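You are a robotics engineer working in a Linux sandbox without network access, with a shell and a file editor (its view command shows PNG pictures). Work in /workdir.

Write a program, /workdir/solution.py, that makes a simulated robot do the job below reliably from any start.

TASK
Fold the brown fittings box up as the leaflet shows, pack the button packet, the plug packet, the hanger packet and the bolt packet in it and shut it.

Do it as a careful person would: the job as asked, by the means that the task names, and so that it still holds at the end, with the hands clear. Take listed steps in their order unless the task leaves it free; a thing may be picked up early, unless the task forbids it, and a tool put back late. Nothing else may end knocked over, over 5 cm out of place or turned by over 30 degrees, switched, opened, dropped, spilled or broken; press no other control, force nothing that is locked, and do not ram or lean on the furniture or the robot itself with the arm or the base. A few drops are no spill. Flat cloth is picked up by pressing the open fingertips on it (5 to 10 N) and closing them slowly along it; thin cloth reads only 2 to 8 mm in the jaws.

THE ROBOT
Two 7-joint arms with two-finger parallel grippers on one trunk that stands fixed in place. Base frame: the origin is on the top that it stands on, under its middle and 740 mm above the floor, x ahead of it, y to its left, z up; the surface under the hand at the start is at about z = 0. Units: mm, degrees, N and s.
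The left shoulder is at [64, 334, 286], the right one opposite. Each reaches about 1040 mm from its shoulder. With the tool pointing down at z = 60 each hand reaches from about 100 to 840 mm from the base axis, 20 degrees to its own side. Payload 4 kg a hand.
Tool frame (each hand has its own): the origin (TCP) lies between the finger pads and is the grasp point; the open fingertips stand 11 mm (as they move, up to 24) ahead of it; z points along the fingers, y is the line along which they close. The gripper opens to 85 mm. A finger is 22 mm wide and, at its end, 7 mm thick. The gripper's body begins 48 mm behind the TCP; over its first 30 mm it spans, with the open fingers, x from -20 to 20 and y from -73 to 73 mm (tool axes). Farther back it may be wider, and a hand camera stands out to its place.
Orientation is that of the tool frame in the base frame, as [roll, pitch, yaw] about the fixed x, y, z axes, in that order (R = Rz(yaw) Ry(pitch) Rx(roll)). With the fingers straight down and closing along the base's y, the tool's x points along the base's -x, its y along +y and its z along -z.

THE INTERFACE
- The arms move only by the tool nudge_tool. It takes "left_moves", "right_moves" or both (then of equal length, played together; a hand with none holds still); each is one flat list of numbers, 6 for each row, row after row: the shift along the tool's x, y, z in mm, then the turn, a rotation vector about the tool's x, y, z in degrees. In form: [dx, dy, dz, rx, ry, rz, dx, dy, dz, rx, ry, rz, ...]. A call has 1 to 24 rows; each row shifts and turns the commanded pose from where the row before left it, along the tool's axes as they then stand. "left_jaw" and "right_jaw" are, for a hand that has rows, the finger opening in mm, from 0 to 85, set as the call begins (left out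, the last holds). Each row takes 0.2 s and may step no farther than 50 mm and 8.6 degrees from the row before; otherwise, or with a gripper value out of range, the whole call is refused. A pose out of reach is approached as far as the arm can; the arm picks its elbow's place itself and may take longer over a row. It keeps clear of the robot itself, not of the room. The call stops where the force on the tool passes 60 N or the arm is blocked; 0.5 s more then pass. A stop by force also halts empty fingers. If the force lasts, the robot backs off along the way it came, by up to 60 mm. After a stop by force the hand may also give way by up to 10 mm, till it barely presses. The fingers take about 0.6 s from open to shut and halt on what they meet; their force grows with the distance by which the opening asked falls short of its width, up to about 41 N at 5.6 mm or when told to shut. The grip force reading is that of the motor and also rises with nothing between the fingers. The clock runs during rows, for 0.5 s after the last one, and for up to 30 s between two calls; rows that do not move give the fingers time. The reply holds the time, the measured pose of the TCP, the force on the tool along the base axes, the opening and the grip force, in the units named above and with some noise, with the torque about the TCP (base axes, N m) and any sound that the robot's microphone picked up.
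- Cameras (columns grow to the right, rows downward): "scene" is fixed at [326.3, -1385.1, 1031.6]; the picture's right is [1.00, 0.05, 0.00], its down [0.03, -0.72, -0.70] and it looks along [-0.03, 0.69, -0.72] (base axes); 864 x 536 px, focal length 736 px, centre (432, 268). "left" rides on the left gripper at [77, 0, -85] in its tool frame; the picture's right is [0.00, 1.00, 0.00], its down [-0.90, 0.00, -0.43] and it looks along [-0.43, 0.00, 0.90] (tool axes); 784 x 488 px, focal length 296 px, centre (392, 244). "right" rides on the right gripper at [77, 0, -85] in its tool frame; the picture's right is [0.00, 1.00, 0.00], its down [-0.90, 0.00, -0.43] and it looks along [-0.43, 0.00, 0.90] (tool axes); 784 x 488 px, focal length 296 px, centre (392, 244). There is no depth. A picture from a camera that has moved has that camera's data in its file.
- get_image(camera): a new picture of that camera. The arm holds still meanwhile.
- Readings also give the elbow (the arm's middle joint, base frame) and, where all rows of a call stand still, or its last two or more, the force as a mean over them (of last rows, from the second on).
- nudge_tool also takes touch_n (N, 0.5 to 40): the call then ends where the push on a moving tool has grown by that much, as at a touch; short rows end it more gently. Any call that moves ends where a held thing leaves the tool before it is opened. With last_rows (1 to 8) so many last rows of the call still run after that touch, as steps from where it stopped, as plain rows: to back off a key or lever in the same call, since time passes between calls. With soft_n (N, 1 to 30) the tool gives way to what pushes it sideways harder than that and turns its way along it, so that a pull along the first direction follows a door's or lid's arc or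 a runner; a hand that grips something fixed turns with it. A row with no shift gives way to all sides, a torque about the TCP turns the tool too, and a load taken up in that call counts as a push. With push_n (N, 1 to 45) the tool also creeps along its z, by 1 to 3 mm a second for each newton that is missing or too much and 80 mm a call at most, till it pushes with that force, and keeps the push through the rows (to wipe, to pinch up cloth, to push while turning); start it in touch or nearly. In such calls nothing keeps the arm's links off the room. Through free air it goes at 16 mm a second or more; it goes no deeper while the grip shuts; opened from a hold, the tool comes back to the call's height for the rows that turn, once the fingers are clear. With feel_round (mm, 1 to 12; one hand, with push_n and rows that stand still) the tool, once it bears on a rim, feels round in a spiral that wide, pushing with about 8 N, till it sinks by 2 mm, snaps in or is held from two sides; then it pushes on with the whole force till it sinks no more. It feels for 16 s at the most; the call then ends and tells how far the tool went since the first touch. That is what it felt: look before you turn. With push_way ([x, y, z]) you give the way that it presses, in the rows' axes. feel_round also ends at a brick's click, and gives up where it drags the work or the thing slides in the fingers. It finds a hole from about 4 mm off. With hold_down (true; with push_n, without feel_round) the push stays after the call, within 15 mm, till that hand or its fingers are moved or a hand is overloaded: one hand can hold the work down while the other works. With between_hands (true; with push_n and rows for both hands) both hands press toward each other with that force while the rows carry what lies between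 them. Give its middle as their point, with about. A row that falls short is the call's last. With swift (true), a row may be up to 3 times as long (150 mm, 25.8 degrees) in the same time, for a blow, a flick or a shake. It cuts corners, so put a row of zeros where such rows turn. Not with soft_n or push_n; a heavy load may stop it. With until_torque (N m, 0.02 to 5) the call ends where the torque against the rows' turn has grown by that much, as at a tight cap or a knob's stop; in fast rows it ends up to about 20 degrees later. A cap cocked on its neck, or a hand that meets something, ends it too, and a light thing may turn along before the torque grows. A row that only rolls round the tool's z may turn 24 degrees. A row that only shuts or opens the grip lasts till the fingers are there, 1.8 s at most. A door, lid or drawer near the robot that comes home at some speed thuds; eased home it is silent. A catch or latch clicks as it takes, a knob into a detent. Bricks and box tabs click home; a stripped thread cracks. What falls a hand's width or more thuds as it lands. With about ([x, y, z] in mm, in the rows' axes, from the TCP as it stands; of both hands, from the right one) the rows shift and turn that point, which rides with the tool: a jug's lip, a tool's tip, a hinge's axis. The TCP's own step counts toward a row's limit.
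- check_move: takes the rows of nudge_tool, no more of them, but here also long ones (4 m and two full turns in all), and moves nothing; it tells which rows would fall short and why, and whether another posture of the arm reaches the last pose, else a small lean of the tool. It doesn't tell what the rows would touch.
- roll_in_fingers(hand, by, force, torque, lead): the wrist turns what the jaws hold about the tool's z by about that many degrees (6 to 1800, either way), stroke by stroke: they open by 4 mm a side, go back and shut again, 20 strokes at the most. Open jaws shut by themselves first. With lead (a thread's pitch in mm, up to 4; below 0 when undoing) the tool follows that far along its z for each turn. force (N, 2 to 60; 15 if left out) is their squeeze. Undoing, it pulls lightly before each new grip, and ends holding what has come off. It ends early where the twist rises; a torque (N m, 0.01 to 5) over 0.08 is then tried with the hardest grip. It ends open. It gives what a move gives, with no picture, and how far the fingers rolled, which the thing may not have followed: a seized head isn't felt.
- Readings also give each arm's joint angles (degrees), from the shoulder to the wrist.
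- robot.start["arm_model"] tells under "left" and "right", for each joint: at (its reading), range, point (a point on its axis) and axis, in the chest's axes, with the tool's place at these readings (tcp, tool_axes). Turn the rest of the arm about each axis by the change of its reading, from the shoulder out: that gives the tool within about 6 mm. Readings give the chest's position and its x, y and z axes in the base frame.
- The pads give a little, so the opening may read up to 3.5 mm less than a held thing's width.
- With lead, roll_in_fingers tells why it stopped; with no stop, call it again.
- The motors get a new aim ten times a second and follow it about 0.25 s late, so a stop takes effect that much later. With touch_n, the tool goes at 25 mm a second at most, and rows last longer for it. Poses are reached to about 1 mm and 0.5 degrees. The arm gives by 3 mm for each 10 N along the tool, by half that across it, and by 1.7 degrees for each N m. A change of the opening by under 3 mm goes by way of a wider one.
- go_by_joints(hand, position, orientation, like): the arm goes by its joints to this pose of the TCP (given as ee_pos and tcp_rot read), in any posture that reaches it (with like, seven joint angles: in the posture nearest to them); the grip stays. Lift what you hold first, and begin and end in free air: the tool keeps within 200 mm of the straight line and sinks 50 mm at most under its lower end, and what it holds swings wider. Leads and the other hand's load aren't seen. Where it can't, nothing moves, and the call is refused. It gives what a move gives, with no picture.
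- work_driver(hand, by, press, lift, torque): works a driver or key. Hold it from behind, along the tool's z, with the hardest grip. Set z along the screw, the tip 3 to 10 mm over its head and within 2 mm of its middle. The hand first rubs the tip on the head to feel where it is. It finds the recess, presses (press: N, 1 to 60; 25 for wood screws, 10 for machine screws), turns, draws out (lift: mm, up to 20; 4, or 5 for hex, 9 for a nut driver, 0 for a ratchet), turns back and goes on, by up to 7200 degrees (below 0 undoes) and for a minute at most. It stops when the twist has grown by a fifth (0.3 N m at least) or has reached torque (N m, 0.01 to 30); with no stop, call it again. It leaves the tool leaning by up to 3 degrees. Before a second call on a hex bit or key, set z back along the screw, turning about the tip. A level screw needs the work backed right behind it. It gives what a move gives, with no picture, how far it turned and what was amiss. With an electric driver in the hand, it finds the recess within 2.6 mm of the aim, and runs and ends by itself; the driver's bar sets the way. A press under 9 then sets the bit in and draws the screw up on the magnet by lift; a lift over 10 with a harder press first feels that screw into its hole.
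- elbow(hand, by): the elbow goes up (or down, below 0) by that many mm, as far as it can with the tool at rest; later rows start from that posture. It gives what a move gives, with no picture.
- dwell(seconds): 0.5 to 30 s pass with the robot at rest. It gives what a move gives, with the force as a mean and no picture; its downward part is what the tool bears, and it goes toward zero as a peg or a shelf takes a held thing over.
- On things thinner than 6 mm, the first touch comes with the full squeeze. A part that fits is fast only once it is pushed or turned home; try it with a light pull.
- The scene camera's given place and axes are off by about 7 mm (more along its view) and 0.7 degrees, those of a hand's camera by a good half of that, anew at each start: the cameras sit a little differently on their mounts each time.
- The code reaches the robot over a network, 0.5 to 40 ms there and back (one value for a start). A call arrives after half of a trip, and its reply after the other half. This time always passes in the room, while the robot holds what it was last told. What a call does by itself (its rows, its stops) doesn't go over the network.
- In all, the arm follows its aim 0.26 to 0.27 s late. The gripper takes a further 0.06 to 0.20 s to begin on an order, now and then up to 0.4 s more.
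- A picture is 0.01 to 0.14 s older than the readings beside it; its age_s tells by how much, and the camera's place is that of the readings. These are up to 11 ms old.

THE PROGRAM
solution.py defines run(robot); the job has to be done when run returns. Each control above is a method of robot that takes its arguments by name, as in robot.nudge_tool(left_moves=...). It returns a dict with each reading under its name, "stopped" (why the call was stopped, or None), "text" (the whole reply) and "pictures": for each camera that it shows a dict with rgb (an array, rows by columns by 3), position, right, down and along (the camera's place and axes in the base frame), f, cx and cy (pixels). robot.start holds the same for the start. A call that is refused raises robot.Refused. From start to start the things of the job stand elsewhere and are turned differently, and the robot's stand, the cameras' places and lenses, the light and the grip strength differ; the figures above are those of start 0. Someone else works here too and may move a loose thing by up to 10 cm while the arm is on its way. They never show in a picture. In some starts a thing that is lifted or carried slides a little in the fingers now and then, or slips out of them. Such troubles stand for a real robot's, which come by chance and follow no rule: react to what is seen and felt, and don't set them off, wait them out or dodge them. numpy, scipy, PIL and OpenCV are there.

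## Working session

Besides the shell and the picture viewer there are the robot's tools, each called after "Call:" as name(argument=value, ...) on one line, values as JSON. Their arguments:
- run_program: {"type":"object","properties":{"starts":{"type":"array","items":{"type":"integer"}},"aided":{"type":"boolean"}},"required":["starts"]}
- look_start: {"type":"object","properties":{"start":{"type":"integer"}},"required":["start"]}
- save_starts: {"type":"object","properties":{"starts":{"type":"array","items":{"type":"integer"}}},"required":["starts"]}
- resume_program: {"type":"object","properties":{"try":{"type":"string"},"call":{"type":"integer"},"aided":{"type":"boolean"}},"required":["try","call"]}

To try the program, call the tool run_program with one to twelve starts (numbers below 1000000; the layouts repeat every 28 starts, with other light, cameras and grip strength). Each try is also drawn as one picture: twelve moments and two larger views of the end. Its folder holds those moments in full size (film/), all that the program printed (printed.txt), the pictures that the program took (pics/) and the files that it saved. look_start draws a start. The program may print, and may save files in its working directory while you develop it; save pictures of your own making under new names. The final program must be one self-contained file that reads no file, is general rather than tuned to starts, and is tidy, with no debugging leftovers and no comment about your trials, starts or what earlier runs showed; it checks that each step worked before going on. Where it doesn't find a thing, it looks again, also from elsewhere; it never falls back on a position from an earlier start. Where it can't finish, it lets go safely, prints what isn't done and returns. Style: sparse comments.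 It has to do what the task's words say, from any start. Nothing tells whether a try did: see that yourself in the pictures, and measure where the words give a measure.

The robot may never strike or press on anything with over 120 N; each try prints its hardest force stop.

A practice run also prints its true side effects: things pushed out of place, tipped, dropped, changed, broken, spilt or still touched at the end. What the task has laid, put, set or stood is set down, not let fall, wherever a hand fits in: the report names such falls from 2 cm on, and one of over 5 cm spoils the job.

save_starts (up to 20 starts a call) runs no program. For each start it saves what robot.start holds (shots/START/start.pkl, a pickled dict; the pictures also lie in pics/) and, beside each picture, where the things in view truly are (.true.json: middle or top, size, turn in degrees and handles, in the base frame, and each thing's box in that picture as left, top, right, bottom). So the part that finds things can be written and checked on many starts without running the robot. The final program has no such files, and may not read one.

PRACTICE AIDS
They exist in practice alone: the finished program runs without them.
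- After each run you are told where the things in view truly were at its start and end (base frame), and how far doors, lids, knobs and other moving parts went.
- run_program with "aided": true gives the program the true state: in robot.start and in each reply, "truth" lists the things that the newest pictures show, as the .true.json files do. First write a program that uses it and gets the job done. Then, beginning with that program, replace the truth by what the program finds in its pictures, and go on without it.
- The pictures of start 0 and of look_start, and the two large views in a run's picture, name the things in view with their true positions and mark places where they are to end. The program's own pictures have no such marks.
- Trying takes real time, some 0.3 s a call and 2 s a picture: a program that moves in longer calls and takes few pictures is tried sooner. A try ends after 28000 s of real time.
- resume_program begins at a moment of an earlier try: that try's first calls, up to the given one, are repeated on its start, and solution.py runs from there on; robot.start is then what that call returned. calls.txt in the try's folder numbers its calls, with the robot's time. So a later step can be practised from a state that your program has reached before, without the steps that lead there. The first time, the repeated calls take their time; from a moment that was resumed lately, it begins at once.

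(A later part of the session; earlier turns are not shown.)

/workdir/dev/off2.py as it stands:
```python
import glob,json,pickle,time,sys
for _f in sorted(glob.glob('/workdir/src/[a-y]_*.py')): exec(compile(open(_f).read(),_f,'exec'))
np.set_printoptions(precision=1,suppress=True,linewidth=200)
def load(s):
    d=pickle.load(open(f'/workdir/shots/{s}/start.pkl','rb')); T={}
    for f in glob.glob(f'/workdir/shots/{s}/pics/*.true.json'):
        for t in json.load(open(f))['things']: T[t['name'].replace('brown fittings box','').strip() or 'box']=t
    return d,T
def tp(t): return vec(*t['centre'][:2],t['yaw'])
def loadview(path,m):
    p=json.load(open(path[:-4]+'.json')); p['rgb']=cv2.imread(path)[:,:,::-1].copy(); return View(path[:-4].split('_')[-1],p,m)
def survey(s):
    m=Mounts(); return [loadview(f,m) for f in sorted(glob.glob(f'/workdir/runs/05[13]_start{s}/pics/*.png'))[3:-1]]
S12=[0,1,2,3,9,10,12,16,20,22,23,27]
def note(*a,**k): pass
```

```bash
cd /workdir; cat src/f_*.py; cat dev/nw2.py; cat dev/ed.py
```

```text
# ---------------------------------------------------------------- planning where to do each step

LEAST = 5
Move = namedtuple("Move", "cost hand grasp target path", defaults=[None] * 4)
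DRAGS = presses([(0, 0), (0, -120), (0, 210)], rolls=(0, 180))
CARRY_GRIPS = ((0, 0), (15, 28), (-15, -28))


def next_steps(done):
    return next(filter(None, ([name for name in phase if name not in done] for phase in PHASES)), [])


def crowding(margin):
    """The cost of working with little room to spare, where moving the box costs 1."""
    return 1.2 * (np.maximum(AMPLE - margin, 0) / AMPLE) ** 2


def best_options(room, name, boxes, least, barred=()):
    """For each pose of the box, the best margin for a step and the hand, way and hold that give it."""
    step = step_for(name)
    limit = room.trunk_gap(apply(boxes, step.swept)).min(1)
    best, choice = np.full(len(boxes), least - 1.0), np.full(len(boxes), -1)
    choices, known = [], {}

    def margin(hand, way, index):
        values = known.setdefault((hand, way), np.full(len(boxes), np.nan, np.float32))
        new = index[np.isnan(values[index])]
        values[new] = room.margin(hand, boxes[new], way.poses, way.jaw)
        return values[index]

    def limbs(hand, T, hold, index):
        return Posture(hand, boxes[index] @ T).limb_gap(Posture(OTHER[hand], boxes[index] @ hold.poses[1]))

    def firmness(hand, hold, index):
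        return (hold.reach - Posture(hand, boxes[index] @ hold.poses[1]).reach) / 6

    for (score, way, hold), hand in product(step.options, name[1:] if name in PACKING else HANDS):
        index = np.flatnonzero(np.minimum(limit, score) > best + 1)
        if len(index) == 0 or (hand, way, hold) in barred:
            continue
        value = np.minimum(limit[index], score)
        tests = [partial(margin, hand, way)]
        if hold:
            value = np.minimum(value, firmness(OTHER[hand], hold, index) + (score - AMPLE) / 8)
            tests.append(partial(margin, OTHER[hand], hold))
            tests += [partial(limbs, hand, T, hold) for T in way.poses[:2] + way.poses[-2:]]
        for test in tests:
            if len(index):
                value = np.minimum(value, test(index))
                index, value = (part[value > best[index] + 1] for part in (index, value))
        best[index], choice[index] = value, len(choices)
        choices.append((hand, way, hold))
    return best, [choices[k] if k >= 0 else None for k in choice]


class Planner:
    """Finds the fewest moves of the box that give every step room, on a grid of places."""
    CELL = vec(20, 20, 10)

    def __init__(self, room, place):
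        self.room, self.setbacks = room, Counter()
        self.corner = place - self.CELL * np.round((place - (-300, -900, 0)) / self.CELL)
        places = np.moveaxis(np.mgrid[:56, :91, :36], 0, -1) * self.CELL + self.corner
        middle, balance = np.moveaxis(apply(planar(places), vec((0, 0, 0), (0, 90, 0))), -2, 0)
        self.used = (room.on_table(middle) > 70) & (room.on_table(balance) > 60) & (room.furniture_gap(middle) > 85)
        self.places = places[self.used]
        self.boxes = planar(self.places)

    def spread(self, values, outside):
        grid = np.full(self.used.shape, outside, values.dtype)
        grid[self.used] = values
        return grid

    def cells_from(self, place):
        off = self.places - place
        return norm(np.column_stack([off[:, :2], wrap(off[:, 2])]) / self.CELL, axis=1)

    @cache
    def box_margin(self, shape):
        return np.min([self.room.furniture_gap(apply(self.boxes, point)) for point in shape.shadow]
                      + [self.room.trunk_gap(apply(self.boxes, point + Z * RIM)) for point in shape.standing], 0)[:, 0]

    def free(self, shapes):
        return np.min([self.box_margin(shape) for shape in shapes], 0)

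    @cache
    def step_cost(self, name):
        shapes = [shape_after(frozenset({name}))] if name in SIDES else phase_shapes(name)
        cost = np.full(len(self.boxes), np.inf)
        index = np.flatnonzero(self.free(shapes) > LEAST)
        margin = best_options(self.room, name, self.boxes[index], LEAST)[0]
        overhang = np.maximum(-self.room.on_table(apply(self.boxes[index], shapes[0].shadow)), 0).max(1)
        cost[index] = np.where(margin > LEAST, crowding(margin) + 0.001 * overhang, np.inf)
        return cost

    @staticmethod
    @cache
    def wall_grasps(name):
        return list(product(HANDS, pinches([name], CARRY_GRIPS)))

    def grasps(self, done):
        """The hands and pinches that can move the box. Before a wall stands it is dragged, which is (None, None)."""
        walls = [side for side in SIDES if side in done] + ["front"] * ("inner" in done)
        return sum(map(self.wall_grasps, walls), []) or [(None, None)]

    @cache
    def grasp_margin(self, hand, grasp):
        if grasp:
            return self.room.margin(hand, self.boxes, grasp.poses, grasp.jaw)
        best = np.where(self.free(self.shapes(frozenset())) > LEAST, 0.0, AMPLE)
        for press, hand in product(DRAGS, HANDS):
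            index = np.flatnonzero(best < AMPLE)
            best[index] = np.maximum(best[index], self.room.margin(hand, self.boxes[index], press.poses, 0))
        return best

    @cache
    def regions(self, shapes, hand, grasp):
        """Labels that are the same for places which one grasp can move the box between; 0 where it can't."""
        grid = self.spread(np.minimum(self.grasp_margin(hand, grasp), self.free(shapes)) > LEAST, False)
        links = ndimage.generate_binary_structure(3, 1)
        links[1, 1, ::2] = grasp is not None
        labels, count = ndimage.label(np.dstack([grid, grid[..., 0]]), links)
        seam = np.zeros((count + 1,) * 2, bool)
        seam[labels[..., 0], labels[..., -1]] = True
        return connected_components(seam, directed=False)[1][labels[..., :-1][self.used]]

    @staticmethod
    def shapes(done):
        if done.issuperset(SIDES):
            return tuple(phase_shapes(next_steps(done)[0]))
        return (shape_after(done.intersection(SIDES)),)

    @cache
    def cost_to_finish(self, done):
        if not next_steps(done):
            return np.zeros(len(self.places))
        cost = np.min([self.step_cost(name) + self.cost_to_finish(done | {name}) for name in next_steps(done)], 0)
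        for hand, grasp in self.grasps(done) * 3:
            labels = self.regions(self.shapes(done), hand, grasp)
            least = np.full(labels.max() + 1, np.inf)
            np.minimum.at(least, labels, cost)
            cost = np.minimum(cost, np.where(labels > 0, 1 + least[labels], np.inf))
        return cost

    def discourage(self, action, place):
        """Makes an action that failed here dearer, so that another is soon tried."""
        if isinstance(action, Move):
            self.setbacks[action.hand, action.grasp] += 0.6
        else:
            self.step_cost(action)[self.cells_from(place) < 3] += 0.6
            self.cost_to_finish.cache_clear()

    def entry(self, done, place, hand, grasp):
        """The label of the grasp's region at or beside a place."""
        labels, distance = self.regions(self.shapes(done), hand, grasp), self.cells_from(place)
        nearest = np.where(labels > 0, distance, np.inf).argmin()
        return labels[nearest] if distance[nearest] < (1.8 if grasp else 4) else 0

    def best_move(self, done, place, away):
        best, distance = Move(np.inf), self.cells_from(place)
        for hand, grasp in self.grasps(done):
            margin = self.room.margin(hand, planar([place]), grasp.poses, grasp.jaw)[0] if grasp else AMPLE
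            label = self.entry(done, place, hand, grasp) if margin > 0 else 0
            if label:
                region = self.regions(self.shapes(done), hand, grasp) == label
                cost = np.where(region, self.cost_to_finish(done), np.inf) + self.setbacks[hand, grasp]
                cost += 1 + 0.002 * distance + 0.2 * (crowding(margin) + crowding(self.grasp_margin(hand, grasp)))
                cost += (0.001 * grasp.lean if grasp else 0) + 5 * (away & (distance < 0.25))
                if cost.min() < best.cost:
                    best = Move(cost.min(), hand, grasp, self.places[cost.argmin()])
        return best

    def plan(self, done, place, possible):
        """The steps and moves that finish the job, each with what is done before it and where the box then is."""
        actions = []
        while next_steps(done):
            cell = self.cells_from(place).argmin()
            costs = {name: self.step_cost(name)[cell] + self.cost_to_finish(done | {name})[cell]
                     for name in (next_steps(done) if actions else possible)}
            name, move = min(costs, key=costs.get, default=None), self.best_move(done, place, not costs)
            stay = costs.get(name, np.inf)
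            if min(stay, move.cost) == np.inf or len(actions) > 50:
                raise Failed("there is no room for the remaining steps")
            if stay <= move.cost:
                actions.append((done, place, name))
                done |= {name}
            else:
                actions.append((done, place, move._replace(path=self.path(done, place, move))))
                place = move.target
        return actions

    def path(self, done, place, move):
        """Places from here to the move's target, close together."""
        margin = np.minimum(self.grasp_margin(move.hand, move.grasp), self.free(self.shapes(done)))
        margin = self.spread(np.float32(np.clip(margin, -20, AMPLE)), -20)
        toll = np.where(margin > LEAST, 1 + 10 * crowding(margin), 300).astype(np.float32)
        steps = [sign * step for step in np.eye(3, dtype=int)[:3 if move.grasp else 2] for sign in (1, -1)]
        cell, goal = (np.round((end - self.corner) / self.CELL).astype(int) for end in (place, move.target))
        goal[2] = goal[2] if move.grasp else cell[2]
        far = np.full(margin.shape, np.inf, np.float32)
        far[tuple(goal % far.shape)] = 0
        for _ in range(140):
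            far = np.minimum(far, toll + np.min([np.roll(far, step, (0, 1, 2)) for step in steps], 0))
        trail = [(place - self.corner) / self.CELL, cell]
        while far[tuple(trail[-1] % far.shape)] > 0:
            trail.append(min((trail[-1] + step for step in steps), key=lambda to: far[tuple(to % far.shape)]))

        def margins(cells):
            return ndimage.map_coordinates(margin, np.transpose(cells), order=1, mode="grid-wrap")

        def shortcut(i, j):
            straight = margins(np.linspace(trail[i], trail[j], j - i + 1))
            return j == i + 1 or (straight > np.minimum(margins(trail[i:j + 1]), 16) - 2).all()

        kept = [0]
        while kept[-1] < len(trail) - 1:
            kept.append(next(j for j in reversed(range(len(trail))) if shortcut(kept[-1], j)))
        legs = [np.linspace(trail[i], trail[j], 2 + int(norm((trail[j] - trail[i]) * (1.3, 1.3, 3))))[1:]
                for i, j in zip(kept, kept[1:])]
        return self.corner + self.CELL * np.vstack(trail[:1] + legs)


import sys; A=sys.argv[1:]; sys.argv=sys.argv[:1]
exec(open('/workdir/dev/fake.py').read()); CNT=[]
def load_state(r,c):
    global J
    st=pickle.load(open(f'/workdir/runs/{r}/state{c}.pkl','rb'))
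    J=Job(Bot()); J.done,J.place,J.room=st['done'],st['place'],Room(*st['room'])
    J.packets={k:Sighting(*v) for k,v in st['packets'].items()}
    for h,(aim,jaw) in st['arms'].items(): J.arms[h].aim,J.arms[h].jaw=aim,jaw
    J.planner=Planner(J.room,*st['grid'])
_tr=Job.travel
def tr(s,arm,T,mr=True):
    o=s.arms[OTHER[arm.hand]]; a=arm.posture().joints; t=time.time()
    try: _tr(s,arm,T,mr)
    except NoWay:
        _p('NOWAY',arm.hand,mr,'from',arm.aim[:3,3],a,'to',T[:3,3],Posture(arm.hand,T).joints,'other',o.aim[:3,3],o.posture().joints,'goalgap',Posture(arm.hand,T,0).gap(o.posture()),'room',s.room.gap(Posture(arm.hand,T,40)),'%.1f'%(time.time()-t))
        pickle.dump((arm.hand,arm.aim,T,o.aim,arm.width(),o.jaw,s.done,s.place,s.room.table,s.room.leaflet),open('/tmp/noway%d.pkl'%len(NW),'wb')); NW.append(1)
        raise
Job.travel=tr; NW=[]
for a in A:
    r,c=a.split(':'); load_state(r,c); Job.survey=lambda j:None
    try: J.finish()
    except SystemExit: pass
    _p(' '.join(OUT)); OUT.clear()
def ed(name,*pairs):
    import glob
    p=glob.glob(f'/workdir/src/{name}_*.py')[0]; s=open(p).read()
    for a,b in zip(pairs[::2],pairs[1::2]):
        if isinstance(a,tuple):
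            i=s.index(a[0]); j=s.index(a[1],i+1) if a[1] else len(s); s=s[:i]+b+s[j:]
        else:
            assert s.count(a)==1,(s.count(a),a); s=s.replace(a,b)
    open(p,'w').write(s)
```

```bash
cd /workdir; cat src/e_*.py
```

```text
# ---------------------------------------------------------------- ways of doing each step
# A way has a jaw opening, the box frame poses that it needs room for (the first one in free air)
# and a perform method. A way of holding the box also has a release method, and a reach beyond which
# the arm is too soft for it.

HOVER = 105
AMPLE = 22
STIFFNESS = vec(1.5, 1.5, 2.5)
SLOTS = {"button": (-37, 35), "plug": (38, 35), "hanger": (-36, -25), "bolt": (40, -25)}


class Pad:
    """Tool poses by where the outer finger's inner tip corner is: how far out from a line, how high."""

    def __init__(self, origin, out, flip, skew=0):
        self.origin, self.out, self.flip, self.skew = origin, out, flip, skew

    def at(self, far, high, jaw=40, lean=8):
        z, y = -self.out * sin(lean) - Z * cos(lean), Z * sin(lean) - self.out * cos(lean)
        corner = self.origin + self.out * far + Z * (high + 11 * abs(sin(self.skew)))
        return turn(self.out, self.skew, corner) @ tool(corner + y * jaw / 2 - z * tip_length(jaw), z, y * self.flip)

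    def shut(self, far, high, lean=20):
        """The same by the inner edge of the shut fingertips."""
        return self.at(far + 6.5 * cos(lean), high - 6.5 * sin(lean), 0, lean)


def crease_point(name, along):
    panel = PANELS[name]
    return vec(*panel.hinge, 0) + np.abs(np.cross(Z, panel.out)) * along


def touching(point, normal, attitude):
    """Shut fingers in that attitude with their tips against a face at point."""
    return pose(point + normal * (np.abs(normal @ attitude[:3, :2]) @ (11, 6.5))) @ attitude


def pry(arm, out, arc, away, force):
    """Presses a finger on a flat panel's edge, at arc[0], and lifts the panel along the arc by friction.

    Gives how far the edge yielded."""
    for push in (force, force + 2, force + 4):
        floor, depth = arm.land(pose(out * 9) @ arc[0]) - 1.2, 9
        for _ in range(5):
            shift = pose(Z * floor - out * depth)
            arm.move(shift @ arc[0], step=5)
            missing, yielded = push - arm.force() @ out, (arc[0] - arm.here())[:3, 3] @ out
            note("  pry", floor, depth, yielded, arm=arm)
            if missing < 1.5 or yielded > 13:
                break
            depth += min(missing, 4)
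        arm.move(*(shift @ T for T in arc[1:]))
        note("  lifted", arm=arm)
        lifted = arm.force() @ out > 2.5
        arm.move(*away, step=14)
        if lifted:
            return yielded
        if yielded > 13:
            break
    raise Failed("the card's edge slipped off the finger")


class Press:
    """Holds the card down with shut fingers."""
    jaw, reach = 0, 860

    def __init__(self, spot, toward, lean, roll, force):
        self.attitude, self.lean, self.force = pointing((0, 0, 0), toward, lean, roll), lean, force
        down = pose(spot + Z * (np.abs(self.attitude[2, :2]) @ (11, 6.5))) @ self.attitude
        self.poses = [raised(down, HOVER - spot[2]), down]

    @staticmethod
    def corrected(arm, force):
        """The aim that should give this push, straight down."""
        return pose((arm.force() - Z * force) / STIFFNESS) @ inv(arm.frame) @ arm.aim

    def bear(self, arm, force):
        arm.land(self.poses[1])
        for _ in range(2):
            arm.move(self.corrected(arm, force), step=3, rest=2)
        note("  bear", arm=arm)

    def perform(self, arm):
        self.bear(arm, 14)
        arm.push_way = unit(difference(arm.measured(), arm.aim)[0]).tolist()
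        force = min(self.force, float(np.interp(arm.posture().reach, (570, 760, self.reach), (40, 28.5, 20))))
        for _ in range(2):
            T = self.corrected(arm, arm.force()[2])
            arm.move(T, rest=4, push_n=force, push_way=arm.push_way, hold_down=True)
            note("  hold", force, arm=arm)

    @staticmethod
    def lift_off(arm):
        arm.move(rest=3, push_n=2, push_way=arm.push_way)
        note("  eased", arm=arm)
        arm.aim = arm.measured()
        arm.move(raised(arm.here(), 15), rest=1)
        arm.aim = arm.measured()

    def release(self, arm):
        self.lift_off(arm)
        arm.move(self.poses[0])

    def drag(self, arm, shift):
        self.bear(arm, 8)
        arm.move(pose(shift) @ inv(arm.frame) @ arm.aim, step=6)
        note("  drag", arm=arm)
        arm.move(arm.here(), raised(arm.here(), HOVER))


class Pinch:
    """Holds a standing wall between the fingers."""
    reach = 970

    def __init__(self, name, along, skew, flip):
        self.jaw, self.thickness, inset = (28, 9.6, 3.5) if name == "front" else (56, CARD, 0)
        out = PANELS[name].out
        spot = crease_point(name, along) - out * inset + Z * (26 if name in WINGS else 31)
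        upright = Pad(spot, out, flip).at(0, 0, 0, 0)
        down = turn(np.cross(Z, np.abs(np.cross(Z, out))), skew, spot) @ upright
        self.wide = pose(out * (6 if name in SIDES else 0)) @ down
        self.name, self.lean, self.poses = name, abs(skew), [raised(self.wide, HOVER - 31), down]

    def perform(self, arm):
        arm.lower(self.wide)
        arm.move(self.poses[1], step=2, jaw=22)
        arm.grip(0)
        note("  pinch", arm=arm)
        self.check(arm)

    def check(self, arm):
        if not -2.2 < arm.width() - self.thickness < 3:
            raise Failed("the wall isn't between the fingers")

    def release(self, arm):
        arm.grip(min(self.jaw, 40))
        arm.move(raised(inv(arm.frame) @ arm.aim, HOVER - 31))


class Fold:
    """Lifts a flat panel and bends it past upright, so that it springs back to about upright."""
    jaw = 40

    def __init__(self, name, along, flip, length, angle):
        self.pad, self.length, self.angle = Pad(crease_point(name, along), PANELS[name].out, flip), length, angle
        self.poses = [self.pad.at(length + 9, HOVER), self.pad.at(length + 9, 0), self.against(100),
                      self.against(angle)]

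    def against(self, angle):
        radius = 0.71 * self.length
        return self.pad.at(radius * cos(angle) + 1.5 * sin(angle), 1.5 + radius * sin(angle) - 1.5 * cos(angle))

    def perform(self, arm):
        at, L = self.pad.at, self.length
        arc = [at(8 + (L - 8) * cos(a), (L - 4) * sin(a)) for a in (0, 3, *range(8, 51, 7))]
        yielded = pry(arm, self.pad.out, arc, [at(L - 6, 0.6 * L), at(L + 7, 0.35 * L)], 14)
        arm.move(at(L + 6, 4), step=12)
        arm.frame = arm.frame @ pose(-self.pad.out * min(0.8 * yielded, 8))
        arm.move(*(at((L - 3) * cos(a), L * sin(a) - 13) for a in (20, 30, 40, 50)),
                 *map(self.against, np.linspace(70, self.angle, 6)), step=12)
        arm.dwell(6)
        note("  bent", arm=arm)
        bent = arm.force() @ (self.pad.out * sin(self.angle) - Z * cos(self.angle)) > 1.2
        arm.move(*map(self.against, np.linspace(self.angle, 60, 5)), at(25, 75), self.poses[0])
        if not bent:
            raise Failed("the panel wasn't felt to bend")


class Ear:
    """Sweeps an ear in round its crease, then sets its side upright again."""
    jaw = 0

    def __init__(self, name, toward, lean, roll):
        _, self.sx, self.sy = name
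        self.attitude = pointing((0, 0, 0), atan(self.sy * sin(toward), self.sx * cos(toward)), lean, roll)
        self.poses = [raised(self.against(-26), HOVER - 12), *map(self.against, (-26, 40, 90, 142)),
                      self.beside(122, 35)]

    def against(self, angle):
        radius, z = np.interp(angle, (0, 90), (47, 38)), np.interp(angle, (20, 60, 110), (12, 20, 36))
        along = vec(-self.sx * sin(angle), self.sy * cos(angle), 0)
        normal = vec(self.sx * cos(angle), self.sy * sin(angle), 0)
        crease = vec(self.sx * (SIDE_X + 0.2 * z), self.sy * 78.2, z)
        return touching(crease + along * radius + normal * 2, normal, self.attitude)

    def beside(self, x, z):
        return touching(vec(self.sx * x, self.sy * 50, z), self.sx * X, self.attitude)

    def perform(self, arm):
        arm.lower(self.against(-26))
        # A front ear that is left too far in jams the inner wall.
        arm.move(*map(self.against, np.linspace(-12, 142 if self.sy > 0 else 131, 12)))
        arm.dwell(6)
        note("  ear", arm=arm)
        arm.move(*(raised(self.against(a), z) for a, z in ((118, 4), (94, 14), (70, 26), (70, 55))),
                 self.beside(122, 75), self.beside(122, 35))
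        arm.move(self.beside(87, 35), touch_n=7)
        arm.dwell(2)
        note("  side", arm=arm)
        arm.move(self.beside(112, 38), self.beside(112, 80), self.poses[0])


class LiftFront:
    """Lifts the front wall by the side edge of the inner wall."""
    jaw = 0

    def __init__(self, sx, roll):
        self.sx, self.roll = sx, roll
        self.poses = [self.at(103, -170, HOVER), self.at(103, -170, 0), self.at(84, -132, 72)]

    def at(self, x, y, z):
        return pointing((self.sx * x, y, z), 90 - 90 * self.sx, 1, self.roll)

    def perform(self, arm):
        arc = [self.at(92.5, -END_Y - 88 * cos(a), 87 * sin(a)) for a in (0, 4, 8, 13, 18, 24, 30, 37, 44, 50, 56)]
        pry(arm, self.sx * X, arc, [self.at(106, -131, 72), self.at(106, -170, 60)], 10)
        arm.move(self.poses[0])


class RollFront:
    """Raises the front wall, rolls the inner wall over the ears and presses its tabs home."""
    jaw = 44

    def __init__(self, flip, skew):
        self.pad = pad = Pad(np.zeros(3), -Y, flip, skew)
        self.poses = [pad.shut(212, HOVER), pad.shut(212, 12), pad.shut(45, 55), pad.at(160, 42, 55, 38),
                      pad.at(84, 42, 55, 38), pad.at(84, 7, 30, -3), pad.at(77, HOVER, 0, 0)]

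    def perform(self, arm):
        at, shut, clicks = self.pad.at, self.pad.shut, arm.rig.clicks
        arm.grip(0)
        arm.lower(shut(212, 12))
        arm.move(shut(175, 12), shut(150, 40), shut(125, 68), shut(100, 80), step=14)
        note("  up", arm=arm)
        over = [(a, np.interp(a, (45, 80), (0, 13))) for a in (0, 20, 40, 60, 75, 90, 105)]
        arm.move(*(shut(END_Y - 27 * sin(a) + 1.5 * cos(a) - ahead * cos(20),
                        54.5 + 27 * cos(a) + 1.5 * sin(a) + ahead * sin(20)) for a, ahead in over), step=3)
        arm.dwell(4)
        note("  over", arm=arm)
        arm.move(shut(60, 80), shut(90, 90), shut(130, 90), shut(190, 90), step=15)
        note("  free", arm=arm)
        arm.grip(55)
        arm.move(at(200, 60, 55, 30), at(185, 42, 55, 34), at(160, 42, 55, 38))
        arm.move(at(83.7, 42, 55, 38), step=12)
        note("  in", arm=arm)
        for jaw, z, lean in ((48, 42, 30), (44, 42, 20), (44, 42, 10), (40, 40, 3), (37, 24, 0), (33, 8, 0),
                             (25, 7, -2), (17, 7, -3), (12, 7, -3), (0, 7, -3)):
            arm.move(at(83.7, z, max(jaw, 10), lean), jaw=jaw, step=4, swing=3, rest=2)
            note("  roll", jaw, z, arm=arm)
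            if norm(arm.force()) > 28:
                raise Failed("the inner wall jammed")
        for _ in range(5):
            if arm.width() > 11.5:
                arm.dwell(3)
                arm.grip(24)
                arm.grip(0)
                note("  pump", arm=arm)
        arm.grip(25)
        arm.move(at(91.2, 75, 25, 0))
        arm.grip(0)
        for x in (0, -25, 25):
            arm.move(pose(X * x) @ at(76.5, 62, 0, 0))
            arm.move(pose(X * x) @ at(76.5, 46, 0, 0), step=2, touch_n=24)
            note("  click", arm.rig.clicks, arm=arm)
            arm.move(pose(X * x) @ at(76.5, 62, 0, 0))
            if arm.rig.clicks >= clicks + 2:
                break
        arm.move(self.poses[-1])
        if arm.rig.clicks < 2:
            raise Failed("the tabs didn't click home")


class Reach:
    """Stands for the room that a hand needs to put packets in."""
    jaw, lean = 48, 0

    def __init__(self, roll):
        self.poses = [pointing((x, y, z), roll=roll) for (x, y), z in zip(SLOTS.values(), (HOVER, 9, 9, 9))]
        self.poses.append(raised(self.poses[0], 9 - HOVER))


class LiftBack(Pinch):
    """Breaks the back wall's crease, lifting the lid by a wing."""

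    def __init__(self, name, skew, flip):
        super().__init__(name, 225, skew, flip)
        self.jaw = 40
        self.poses += [self.lifted(30), self.lifted(56), self.lifted(56) @ pose(-Z * 50)]

    def lifted(self, angle):
        pads = apply(self.poses[1], Z * 14)[0]
        spot = apply(turn(X, angle, vec(0, END_Y, 1.5)), pads + Y * angle / 40)[0]
        return pose(spot - pads) @ turn(X, 0.55 * angle, pads) @ self.poses[1]

    def perform(self, arm):
        super().perform(arm)
        arm.move(*map(self.lifted, np.linspace(5, 56, 11)), rest=10)
        note("  back", arm=arm)
        self.check(arm)
        arm.grip(30)
        arm.move(self.poses[-1])


class Steady(Press):
    """Bears on the front wall, and from there tucks the flap in."""

    def __init__(self, toward, lean, roll):
        super().__init__(vec(0, -81, RIM - 2), toward, lean, roll, 15)
        self.poses += [self.edge(-125, 76), self.edge(-70, 84), self.edge(-70, 66)]

    def edge(self, y, z):
        return touching(vec(0, y, z - 3), -Y, self.attitude)

    def release(self, arm):
        arm.move(self.edge(-125, HOVER + 20))


class Shut:
    """Raises the back wall and brings the lid down while the other hand tucks the flap in."""
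    jaw = 0

    def __init__(self, lean, skew, flip):
        self.at, self.lean = Pad(np.zeros(3), Y, flip, skew).shut, lean
        self.poses = [self.at(335, 140, 30), self.at(335, 14, 30), self.behind(45), self.behind(88), self.over(45),
                      self.upon(20), self.at(-20, 54, lean)]

    def behind(self, angle):
        return self.at(END_Y + 1.5 + 185 * cos(angle), 1.5 + 185 * sin(angle), 30)

    def over(self, angle):
        return self.at(END_Y + 1.5 - 120 * sin(angle), RIM + 120 * cos(angle), max(30 - angle / 2, self.lean))

    def upon(self, slope, y=10):
        heel = 13 * max(sin(self.lean - slope), 0)
        return self.at(y, 54 + (1.5 + heel + (END_Y - y) * sin(slope)) / cos(slope), self.lean)

    def tuck(self, arm, other, hold, deeper):
        arm.move(*map(self.upon, (40, 32, 25)), step=6)
        note("  25", arm=arm)
        other.move(hold.edge(-115, 86))
        other.move(hold.edge(deeper - 69, 84), step=5)
        note("  tuck", arm=other)
        stages = ((23, -68, 81), (21, -67, 78), (19, -66, 75.5), (17, -65.5, 73), (15, -65, 70.5), (13, -65, 68),
                  (11.5, -65.5, 67), (10, -66, 66))
        arm.rig.play({arm: [arm.frame @ self.upon(slope) for slope, _, _ in stages],
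                      other: [other.frame @ hold.edge(y + deeper, z) for _, y, z in stages]})
        note("  10", arm=arm)
        note("  10", arm=other)
        other.move(hold.edge(-125, 90), hold.edge(-125, HOVER))
        return arm.force()[2] < 12 and not arm.move(*map(self.upon, (7, 4, 2)), step=3, touch_n=12)

    def perform(self, arm, other, hold):
        arm.lower(self.poses[1])
        arm.move(self.at(278, 12, 30), step=6)
        for poses in (map(self.behind, (20, 30, 40, 50)), map(self.behind, (60, 70, 80, 88)),
                      map(self.over, (8, 15, 23, 30, 38, 45))):
            arm.move(*poses, step=20)
            note("  raise", arm=arm)
            if norm(arm.force()) > 15:
                raise Failed("the lid jammed")
        hold.lift_off(other)
        other.move(hold.edge(-125, 76))
        if not any(self.tuck(arm, other, hold, deeper) for deeper in (0, 5, 10)):
            raise Failed("the lid didn't go in")
        arm.move(self.upon(0), step=3)
        note("  0", arm=arm)
        front = raised(self.upon(0, -20), -1.5)
        arm.move(raised(self.upon(0), 9), raised(front, 10), front, step=10)
        arm.dwell(6)
        note("  front", arm=arm)
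        arm.move(raised(front, 15), self.over(45))


Step = namedtuple("Step", "options swept trodden")


def presses(spots, rolls=(0, 90, 180, 270), force=40):
    attitudes = [(0, 0, roll) for roll in range(0, 360, 45)] + list(product(range(0, 360, 45), (16, 27, 38), rolls))
    return [Press(vec(*spot, CARD), *attitude, force) for spot in spots for attitude in attitudes]


def pinches(names, grips):
    return [Pinch(name, along, skew, flip) for name in names for along, skew in grips for flip in (1, -1)]


def phase_shapes(name):
    """The card before and after the phase that this step belongs to."""
    index = next(k for k, phase in enumerate(PHASES) if name in phase)
    return [shape_after(frozenset(sum(PHASES[:k], []))) for k in (index, index + 1)]


def hands_apart(way, hold):
    (a, ra), (b, rb) = ((apply(np.array(w.poses), hand_spheres(w.jaw)[:, :3]), hand_spheres(w.jaw)[:, 3])
                        for w in (way, hold))
    return (norm(a[:, None, :, None] - b[None, :, None], axis=-1) - ra[:, None] - rb).min()


def awkwardness(way, hold):
    """Grows with the holding hand's lean, and with the lever by which prying would turn the card round it."""
    lever = abs(np.cross(way.pad.out, (way.poses[1] - hold.poses[1])[:3, 3])[2]) if isinstance(way, Fold) else 0
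    return max(hold.lean - 20, 0) / 5 + max(lever - 45, 0) / 5


@cache
def step_for(name):
    """The pairs of a working and a holding way that can do a step, each with a score, and the room it sweeps."""
    flips, rolls, skews, lifted = (1, -1), (0, 180), (0, 18, -18), ["base"]
    if name in SIDES:
        ways = [Fold(name, along, flip, 53.3, 138) for along in (0, 25, -25) for flip in flips]
        holds = presses([(-20 * name[1], y) for y in (-20, 20, -48, 48)])
        lifted = [ear for ear in EARS if ear[1] == name[1]]
    elif name in EARS:
        ways = [Ear(name, *attitude, roll) for attitude in ((20, 18), (0, 13), (-25, 13)) for roll in rolls]
        holds = presses([(-20 * name[1], -15 * name[2]), (15 * name[1], -15 * name[2])])
    elif name == "front":
        ways, holds = [LiftFront(sx, roll) for sx in flips for roll in rolls], presses([(0, -45)])
        lifted = ["front", "inner"]
    elif name == "inner":
        ways = [RollFront(flip, skew) for skew in skews for flip in flips]
        holds = pinches(SIDES, ((38, 0), (25, 14), (15, 28)))
    elif name in PACKING:
        around = at_height(rectangle(-125, 125, -120, 330), 0)
        return Step([(AMPLE, Reach(roll), None) for roll in rolls], np.zeros((1, 3)), around)
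    elif name == "back":
        ways = [LiftBack(wing, skew, flip) for skew in (14, 0, 28) for wing in WINGS for flip in flips]
        holds, lifted = presses([(0, -15), (0, 20)], force=26), ["back", "lid"]
    elif name == "lid":
        ways = [Shut(lean, skew, flip) for skew in skews for lean in (8, 30) for flip in flips]
        holds = [Steady(*attitude) for attitude in product((-90, -125, -55), (17, 28), (0, 90, 270))]
    elif name == "flap":
        ways, holds = [Fold(name, 0, flip, 45.5, 116) for flip in flips], presses([(0, 180), (0, 155)])
        lifted = [name]
    else:
        ways = [Fold(name, along, flip, 45.3, 161) for along in (245, 225) for flip in flips]
        holds, lifted = presses([(-15 * name[1], 190), (-25 * name[1], 165)]), [name]
    holds = [hold for hold in holds if all(
        shape.gap(apply(hold.poses[1], hand_spheres(0)[4:, :3]), hand_spheres(0)[4:, 3]) > 3
        for shape in phase_shapes(name))]
    options = [(min(3 * (hands_apart(way, hold) - 2), AMPLE - awkwardness(way, hold)), way, hold)
               for way in ways for hold in holds]
    tips = np.vstack([apply(T, hand_spheres(way.jaw)[:4, :3]) for way in ways for T in way.poses])
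    return Step(sorted((option for option in options if option[0] > 6), key=lambda option: -option[0]),
                hull(np.vstack([PANELS[panel].corners for panel in lifted])), tips[tips[:, 2] < 50])
```

```bash
cd /workdir; cat lg; ls runs/061_start16; grep -n -E "==|FAILED|park|packet|refused" runs/061_start16/log.txt | cut -c1-190 | tail -70
```

```text
#!/bin/bash
# lg RUN START RANGES : compact log lines
sed -n "$3" /workdir/runs/$1_start$2/log.txt | sed -E 's/^ +//; s/\| tip //; s/ doubt [0-9.]+ share/ sh/; s/; the commanded.*one//; s/-0 /0 /g' | cut -c1-${4:-125}; echo
calls.txt
film
film.png
fits.pkl
log.txt
pics
printed.txt
rec.bin
solution.py
state131.pkl
state163.pkl
state192.pkl
state255.pkl
state278.pkl
state309.pkl
state33.pkl
state336.pkl
state359.pkl
state408.pkl
state442.pkl
state464.pkl
state502.pkl
state534.pkl
state560.pkl
state573.pkl
state618.pkl
state690.pkl
state702.pkl
state708.pkl
state714.pkl
state725.pkl
state731.pkl
state742.pkl
state748.pkl
state759.pkl
state84.pkl
state98.pkl
6:packet hanger (2.10 [568 -444 150] (70 40 18))
7:packet bolt (1.46 [383 -639 138] (62 36 18))
8:packet bolt (0.73 [382 -638 138] (62 36 18))
9:park bolt right 22.0 [720 -360 60] 22.0 0
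12:== (side 1) call 33 t 103.3 cpu 49
24:packet hanger (0.98 [566 -444 152] (70 40 18))
25:park hanger right 22.0 [180 100 0.0] 22.0 0
28:== (right [287 -416 58]) call 84 t 203.6 cpu 52
32:== (side -1) call 98 t 227.3 cpu 54
43:== (ear 1 -1) call 131 t 289.3 cpu 56
53:== (ear -1 -1) call 163 t 362.9 cpu 58
63:== (ear 1 1) call 192 t 410.3 cpu 59
73:packet button (1.21 [611 -644 72] (66 40 20))
74:park button right 22.0 [600 -760 0.0] 22.0 0
77:packet plug (1.02 [531 -600 32] (64 42 18))
78:park plug right 22.0 [280 180 180] 22.0 0
81:== (right [327 -416 228]) call 255 t 532.1 cpu 65
97:== (ear -1 1) call 278 t 574.3 cpu 66
107:== front call 309 t 638.2 cpu 67
117:== (right [327 -516 28]) call 336 t 689.3 cpu 69
135:== inner call 359 t 736.6 cpu 70
156:== (wing 1) call 408 t 818.5 cpu 72
169:== (right [207 -256 218]) call 442 t 875.2 cpu 73
187:== (wing -1) call 464 t 914.5 cpu 74
200:== flap call 502 t 989.8 cpu 75
212:== back call 534 t 1055.3 cpu 76
222:== (right [407 -416 178]) call 560 t 1095.7 cpu 77
227:== (pack right) call 573 t 1125.9 cpu 78
228:packet plug (0.72 [280 181 0.0] (64 42 18))
230:FAILED the plug packet isn't between the fingers call 582 t 1148.7 cpu 78 shift_packet < pack < advance < finish
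233:packet button (4.1 [604 -765 4.5] (66 40 20))
234:packet plug (1.72 [349 164 0.0] (64 42 18))
235:packet hanger (7.4 [186 104 166] (70 40 18))
236:packet hanger (inf None None)
237:packet hanger (inf None None)
238:packet hanger (inf None None)
239:packet hanger (inf None None)
240:packet hanger (inf None None)
241:packet hanger (inf None None)
242:packet hanger (2.09 [182 99 0.0] (70 40 18))
243:packet bolt (2.16 [721 -358 68] (62 36 18))
244:== (pack right) call 618 t 1201.9 cpu 83
245:packet hanger (1.14 [179 100 0.0] (70 40 18))
249:packet bolt (0.87 [719 -361 60] (62 36 18))
253:packet button (1.14 [601 -760 0.0] (66 40 20))
258:refused right 7 [47 23 -2.9 81 20 62 163] [60 44 0.0 73 -0.0 63 120] [58 -5.7 -1.9 89 -0.1 96 0.5]
260:refused right 2 [39 12 1.7 75 8.8 75 103] [60 44 0.0 73 -0.0 63 120] [58 -5.7 -1.9 89 -0.1 96 0.5]
262:refused right 4 [42 18 0.8 72 6.0 77 121] [60 44 0.0 73 -0.0 63 120] [58 -5.7 -1.9 89 -0.1 96 0.5]
264:refused right 3 [42 18 -2.0 69 3.9 81 121] [60 44 0.0 73 -0.0 63 120] [58 -5.7 -1.9 89 -0.1 96 0.5]
266:refused right 4 [43 19 0.8 69 9.2 85 130] [60 44 0.0 73 -0.0 63 120] [58 -5.7 -1.9 89 -0.1 96 0.5]
267:FAILED the right arm found no way call 684 t 1335.9 cpu 84 travel < travel < hover < aim_at_packet
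269:packet plug (1.53 [349 164 0.0] (64 42 18))
270:== (right [387 -476 178]) call 690 t 1335.9 cpu 86
274:== (pack right) call 702 t 1355.4 cpu 87
275:FAILED the right arm found no way call 702 t 1355.4 cpu 87 travel < travel < hover < aim_at_packet
277:packet plug (1.47 [349 164 0.0] (64 42 18))
278:== (pack right) call 708 t 1355.4 cpu 89
279:FAILED the right arm found no way call 708 t 1355.4 cpu 89 travel < travel < hover < aim_at_packet
281:packet plug (1.52 [349 164 0.0] (64 42 18))
282:== (right [387 -436 148]) call 714 t 1355.4 cpu 91
286:== (pack right) call 725 t 1382.9 cpu 91
287:FAILED the right arm found no way call 725 t 1382.9 cpu 91 travel < travel < hover < aim_at_packet
289:packet plug (1.53 [349 164 0.0] (64 42 18))
290:== (right [467 -456 178]) call 731 t 1382.9 cpu 93
294:== (pack right) call 742 t 1399.5 cpu 93
295:FAILED the right arm found no way call 742 t 1399.5 cpu 94 travel < travel < hover < aim_at_packet
297:packet plug (1.39 [349 164 0.0] (64 42 18))
298:== (right [367 -496 148]) call 748 t 1399.5 cpu 95
302:== (pack right) call 759 t 1417.2 cpu 96
303:FAILED the right arm found no way call 759 t 1417.2 cpu 96 travel < travel < hover < aim_at_packet
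```

```bash
cd /workdir; cat dev/tail.py; cat dev/fake.py
```

```text
# ======== development only
import pickle as _pk, time as _time, traceback as _tb, os as _os
np.set_printoptions(precision=1, suppress=True, linewidth=250)
_log = open('log.txt', 'w'); _rec = open('rec.bin', 'wb'); _S = dict(job=None, calls=0, truth={}, pics=0)
def _things(r):
    t = r.get('truth') or []
    return {x['name'].replace('brown fittings box', '').strip() or 'box': x for x in (t['things'] if isinstance(t, dict) else t)}
def _trueplace(T):
    b = T['box']; ys = [wrap(atan(T[n]['axis'][1], T[n]['axis'][0]) - sg - b['yaw']) for n, sg in (('front wall', 180), ('back wall', 0), ('left side', 90), ('right side', -90)) if n in T]
    return vec(*b['centre'][:2], b['yaw'] + (np.mean(ys) / 2 if ys else 0))
def _f(v):
    if isinstance(v, (float, np.floating)): return '%.2f' % v if abs(v) < 3 else '%.1f' % v
    if isinstance(v, np.ndarray): return '[' + ' '.join('%.0f' % a if abs(a) > 9.9 else '%.1f' % a for a in v.ravel()) + ']'
    if isinstance(v, (tuple, list)): return '(' + ' '.join(map(_f, v)) + ')'
    return str(v)
def note(*a, arm=None, fit=None, job=None, views=None, trace=False):
    if job: _S['job'] = job
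    job = _S['job']; T = _S['truth']; out = [_f(v) for v in a]; g = lambda v: ' '.join('%.0f' % x for x in v)
    if arm:
        H = arm.here(); out += ['| tip', g(H[:3, 3] + H[:3, 2] * 24), 'e', g((arm.measured() - arm.aim)[:3, 3] @ arm.frame[:3, :3]), 'F', g(arm.force()), 'w', str(arm.width())]
        now = {''.join(w[0] for w in n.split()): round(t['now']) for n, t in sorted(T.items()) if 'now' in t}; old = _S.setdefault('ang', {})
        out += [f'{k}={v}' for k, v in now.items() if abs(v - old.get(k, 0)) > 1]; old.update({k: v for k, v in now.items() if abs(v - old.get(k, 0)) > 1})
        if 'box' in T: out += ['box', _f(place_of(inv(arm.frame) @ planar(_trueplace(T))))] + (['tilt%.0f' % T['box']['tilt']] if T['box']['tilt'] > 1 else [])
    if fit:
        out += ['doubt %.2f share %.2f' % (fit.doubt, fit.share), 'pic%d' % _S['pics']]
        if 'box' in T: out += ['ERR', _f(place_of(inv(planar(_trueplace(T))) @ planar(fit.place)))]
    if a[0] == '==' or trace: out += ['call', str(_S['calls']), 't', str(job.rig.reply['time']), 'cpu %.0f' % _time.process_time()]
    if a[0] == '==':
        m = job.rig.mounts
        _pk.dump(dict(done=job.done, packets={k: tuple(v) for k, v in job.packets.items()}, room=(job.room.table, job.room.leaflet), place=job.place, mounts=m.__dict__, clicks=job.rig.clicks, grid=(job.planner.corner,), arms={h: (x.aim, x.jaw) for h, x in job.arms.items()}), open('state%d.pkl' % _S['calls'], 'wb'))
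    if fit: _S.setdefault('fits', []).append((_S['pics'], job.done, job.place, tuple(fit[:3]), _trueplace(T) if 'box' in T else None)); _pk.dump(_S['fits'], open('fits.pkl', 'wb'))
    if trace: out += [' < '.join(f'{f.name}' for f in _tb.extract_tb(a[1].__traceback__)[::-1][:4])]
    print(*out, file=_log, flush=True)
    if trace:
        _S['fails'] = _S.get('fails', 0) + 1
        if _S['fails'] >= MAXFAIL: raise SystemExit
    if a[0] == '==' and UNTIL in job.done: raise SystemExit
class _Spy:
    def __init__(s, r): s._r = r; s.start = r.start; s.Refused = r.Refused; _S['truth'] = _things(r.start)
    def __getattr__(s, n):
        def f(**k):
            try: r = getattr(s._r, n)(**k)
            except s._r.Refused as e: print('REFUSED', n, str(e)[:200], file=_log, flush=True); raise
            _S['calls'] += 1; _S['pics'] += n == 'get_image'; _S['truth'] = _things(r)
            if n != 'get_image': _rec.write(_pk.dumps((_S['calls'], n, k, {q: r[q] for q in r if q.startswith(('left_', 'right_', 'time', 'stopped'))}))); _rec.flush()
            if r.get('heard'): print('HEARD', r['heard'], file=_log, flush=True)
            if r.get('stopped') and 'was asked' not in r['stopped'] and 'left the tool' not in r['stopped']: print('STOP', _S['calls'], r['stopped'][:90], _f(np.array(r['left_joint angles'])), _f(np.array(r['right_joint angles'])), _f(np.array(r['left_contact_force'])), _f(np.array(r['right_contact_force'])), file=_log, flush=True)
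            for key in r:
                if 'out of reach' in key: print('SHORT', _S['calls'], r[key], file=_log, flush=True)
            return r
        return f
_run = run
def run(robot):
    if STATE:
        st = _pk.loads(STATE)
        def survey(job):
            job.done, job.place, job.room = st['done'], st['place'], Room(*st['room']); job.packets = {k: Sighting(*v) for k, v in st['packets'].items()}
            job.rig.mounts.__dict__.update(st['mounts']); job.rig.clicks = st['clicks']
            for h, (aim, jaw) in st['arms'].items(): x = job.arms[h]; x.aim, x.jaw, x.ordered_jaw = aim, jaw, jaw
            job.planner = Planner(job.room, *st['grid'])
        Job.survey = survey; _S['calls'] = CALL0
    try: _run(_Spy(robot))
    except SystemExit: pass
    except Exception: print(_tb.format_exc(), file=_log, flush=True)
    print('END t', _S['job'].rig.reply['time'], 'cpu %.0f' % _time.process_time(), file=_log, flush=True)
# kinematic dry run of the job logic: fake.py S..   (env DRAW=1 -> pics/v.png, PRE=code)
exec(open('/workdir/dev/off2.py').read())
import os,traceback
def short(n): return 'pa' if n in PACKING else n[:2] if isinstance(n,str) else n[0][0]+''.join('+' if k>0 else '-' for k in n[1:])
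OUT=[]; TR=[]; rng=np.random.default_rng(int(os.environ.get('SEED',0)))
def note(*a,job=None,**k):
    if a[0]=='==':
        if isinstance(a[1],tuple) and isinstance(a[1][1],np.ndarray): t=a[1][1]; OUT.append(f"[{(a[1][0] or 'drag')[0]}>{t[0]:.0f},{t[1]:.0f},{wrap(t[2]):.0f}]")
        else:
            m,c=best_options(job.room,a[1],planar([job.place]),0); OUT.append(f"{short(a[1])}{c[0][0][0].upper() if c[0] else 'X'}{m[0]:.0f}"); TR.append(('box',job.done,job.place))
    if a[0]=='park': OUT.append(f"P({a[1][:2]} {a[2][0]} {a[4][0]:.0f},{a[4][1]:.0f} {a[5]:.0f}{'*'*a[6]})"); TR.append(('park',J.packets[a[1]].place,a[4]))
    if a[0]=='barred': OUT.append('BARRED')
    if a[0]=='FAILED':
        OUT.append(f"!!{a[1]} ({'<'.join(f.name for f in traceback.extract_tb(a[1].__traceback__)[::-1][:5])})!!")
        if sum(o.startswith('!!') for o in OUT)>1: raise SystemExit
class Bot: start={'stopped':None,'pictures':{}}; Refused=KeyError
def _init(s,rig,hand): s.rig,s.hand,s.frame=rig,hand,np.eye(4); s.jaw=s.ordered_jaw=85; s.idle=np.zeros(3); s.push_way=None; s.random=np.random.default_rng(0); s.w=0; s.aim=pointing(SHOULDER[hand]*(1,1,0)+vec(235,-120,420))
Arm.__init__=_init; Arm.measured=lambda s:s.aim; Arm.width=lambda s:max(s.jaw,s.w)
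Arm.reading=lambda s,n:Posture(s.hand,s.aim).joints if n=='joint angles' else Posture(s.hand,s.aim).elbow if n=='elbow' else np.zeros(3)
Rig.call=lambda s,c,**k:CNT.append(c); Rig.look=lambda s,*c:[]
Arm.land=lambda s,T,**k:(s.move(T),0)[1]
for c in (Fold,Ear,LiftFront,RollFront,LiftBack): c.perform=lambda s,arm:arm.move(s.poses[-1 if isinstance(s,(RollFront,LiftBack)) else 0])
Shut.perform=lambda s,arm,o,h:arm.move(s.poses[4])
for c in (Press,Pinch): c.perform=lambda s,arm:arm.move(s.poses[1],jaw=0)
Press.drag=lambda s,arm,shift:arm.move(pose(shift)@s.poses[0])
Pinch.check=lambda *a:None
_p=print
def print(*a,**k): str(a[0]).startswith("Trying") or _p(*a,**k)
shows_card=lambda *a:False
Job.check_box=lambda s,*c:[]
def _fb(s,v):
    s.place=s.place+rng.normal(0,1,3)
Job.find_box=_fb; Job.find_packet=lambda *a,**k:None; Job.in_box=lambda s,n:True; Job.check_packed=lambda s:None
_sp=Job.shift_packet
def sp(s,name,arm,grasp,*a,**k):
    arm.w=grasp.width
    try: _sp(s,name,arm,grasp,*a,**k)
    finally: arm.w=0
Job.shift_packet=sp
exec(os.environ.get('PRE',''))
ims=[]
for s in map(int,sys.argv[1:]):
    d,T=load(s); t=time.time(); OUT.clear(); TR.clear(); CNT=[]
    def survey(j):
        j.room=Room(*(p+rng.normal(0,1,3)*(2,2,.3) for p in pickle.load(open(f'/workdir/dev/room{s}.pkl','rb')))); j.place=tp(T['box'])
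        j.packets={n:Sighting(1,tp(T[n+' packet']),PACKETS[n].size) for n in PACKETS if n+' packet' in T}; j.planner=Planner(j.room,j.place); TR.extend(('pk',p.place) for p in j.packets.values())
    Job.survey=survey; J=Job(Bot())
    try: J.finish()
    except SystemExit: pass
    print(s,tp(T['box']),' '.join(OUT),f'| jumps {CNT.count("go_by_joints")} {time.time()-t:.0f}s',flush=True)
    im=np.full((300,470,3),90,np.uint8); W=inv(planar(J.room.table)); px=lambda P:np.int32(apply(W,P)[:,:2]*(1,-1)/3+(235,135))
    poly=lambda place,c,col,f=0:(cv2.fillPoly(im,[px(apply(planar(place),at_height(c,0)))],col) if f else cv2.polylines(im,[px(apply(planar(place),at_height(c,0)))],True,col))
    poly(J.room.table,rectangle(-650,650,-360,360),(235,)*3,1); poly(J.room.leaflet,rectangle(-210,210,-96,96),(150,200,200),1)
    for k,e in enumerate([('box',frozenset(),tp(T['box']))]+TR):
        if e[0]=='box':
            col=(0,0,0) if k==0 else (255-17*len(e[1]),80,17*len(e[1])); poly(e[2],cv2.convexHull(np.float32(shape_after(e[1]).shadow[:,:2]))[:,0],col); poly(e[2],PANELS['base'].corners,col)
        if e[0]=='pk': poly(e[1],rectangle(-33,33,-20,20),(0,160,0),1)
        if e[0]=='park': poly(e[2],rectangle(-33,33,-20,20),(0,160,255),1); cv2.line(im,*map(tuple,px(np.array(e[1:])*(1,1,0)).tolist()),(0,160,255))
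    for c in ((60,330,0),(60,-330,0),(0,0,0)): cv2.circle(im,tuple(px(vec(*c))[0].tolist()),16,(60,60,60),-1)
    cv2.putText(im,str(s),(3,295),0,.6,(255,255,255),2); cv2.putText(im,'L',tuple((px(vec(60,330,0))[0]+(-5,5)).tolist()),0,.5,(255,255,255),1); cv2.imwrite(f'/tmp/fk{s}.png',im)
    for f in vars(Planner).values(): getattr(f,'cache_clear',lambda:0)()
```

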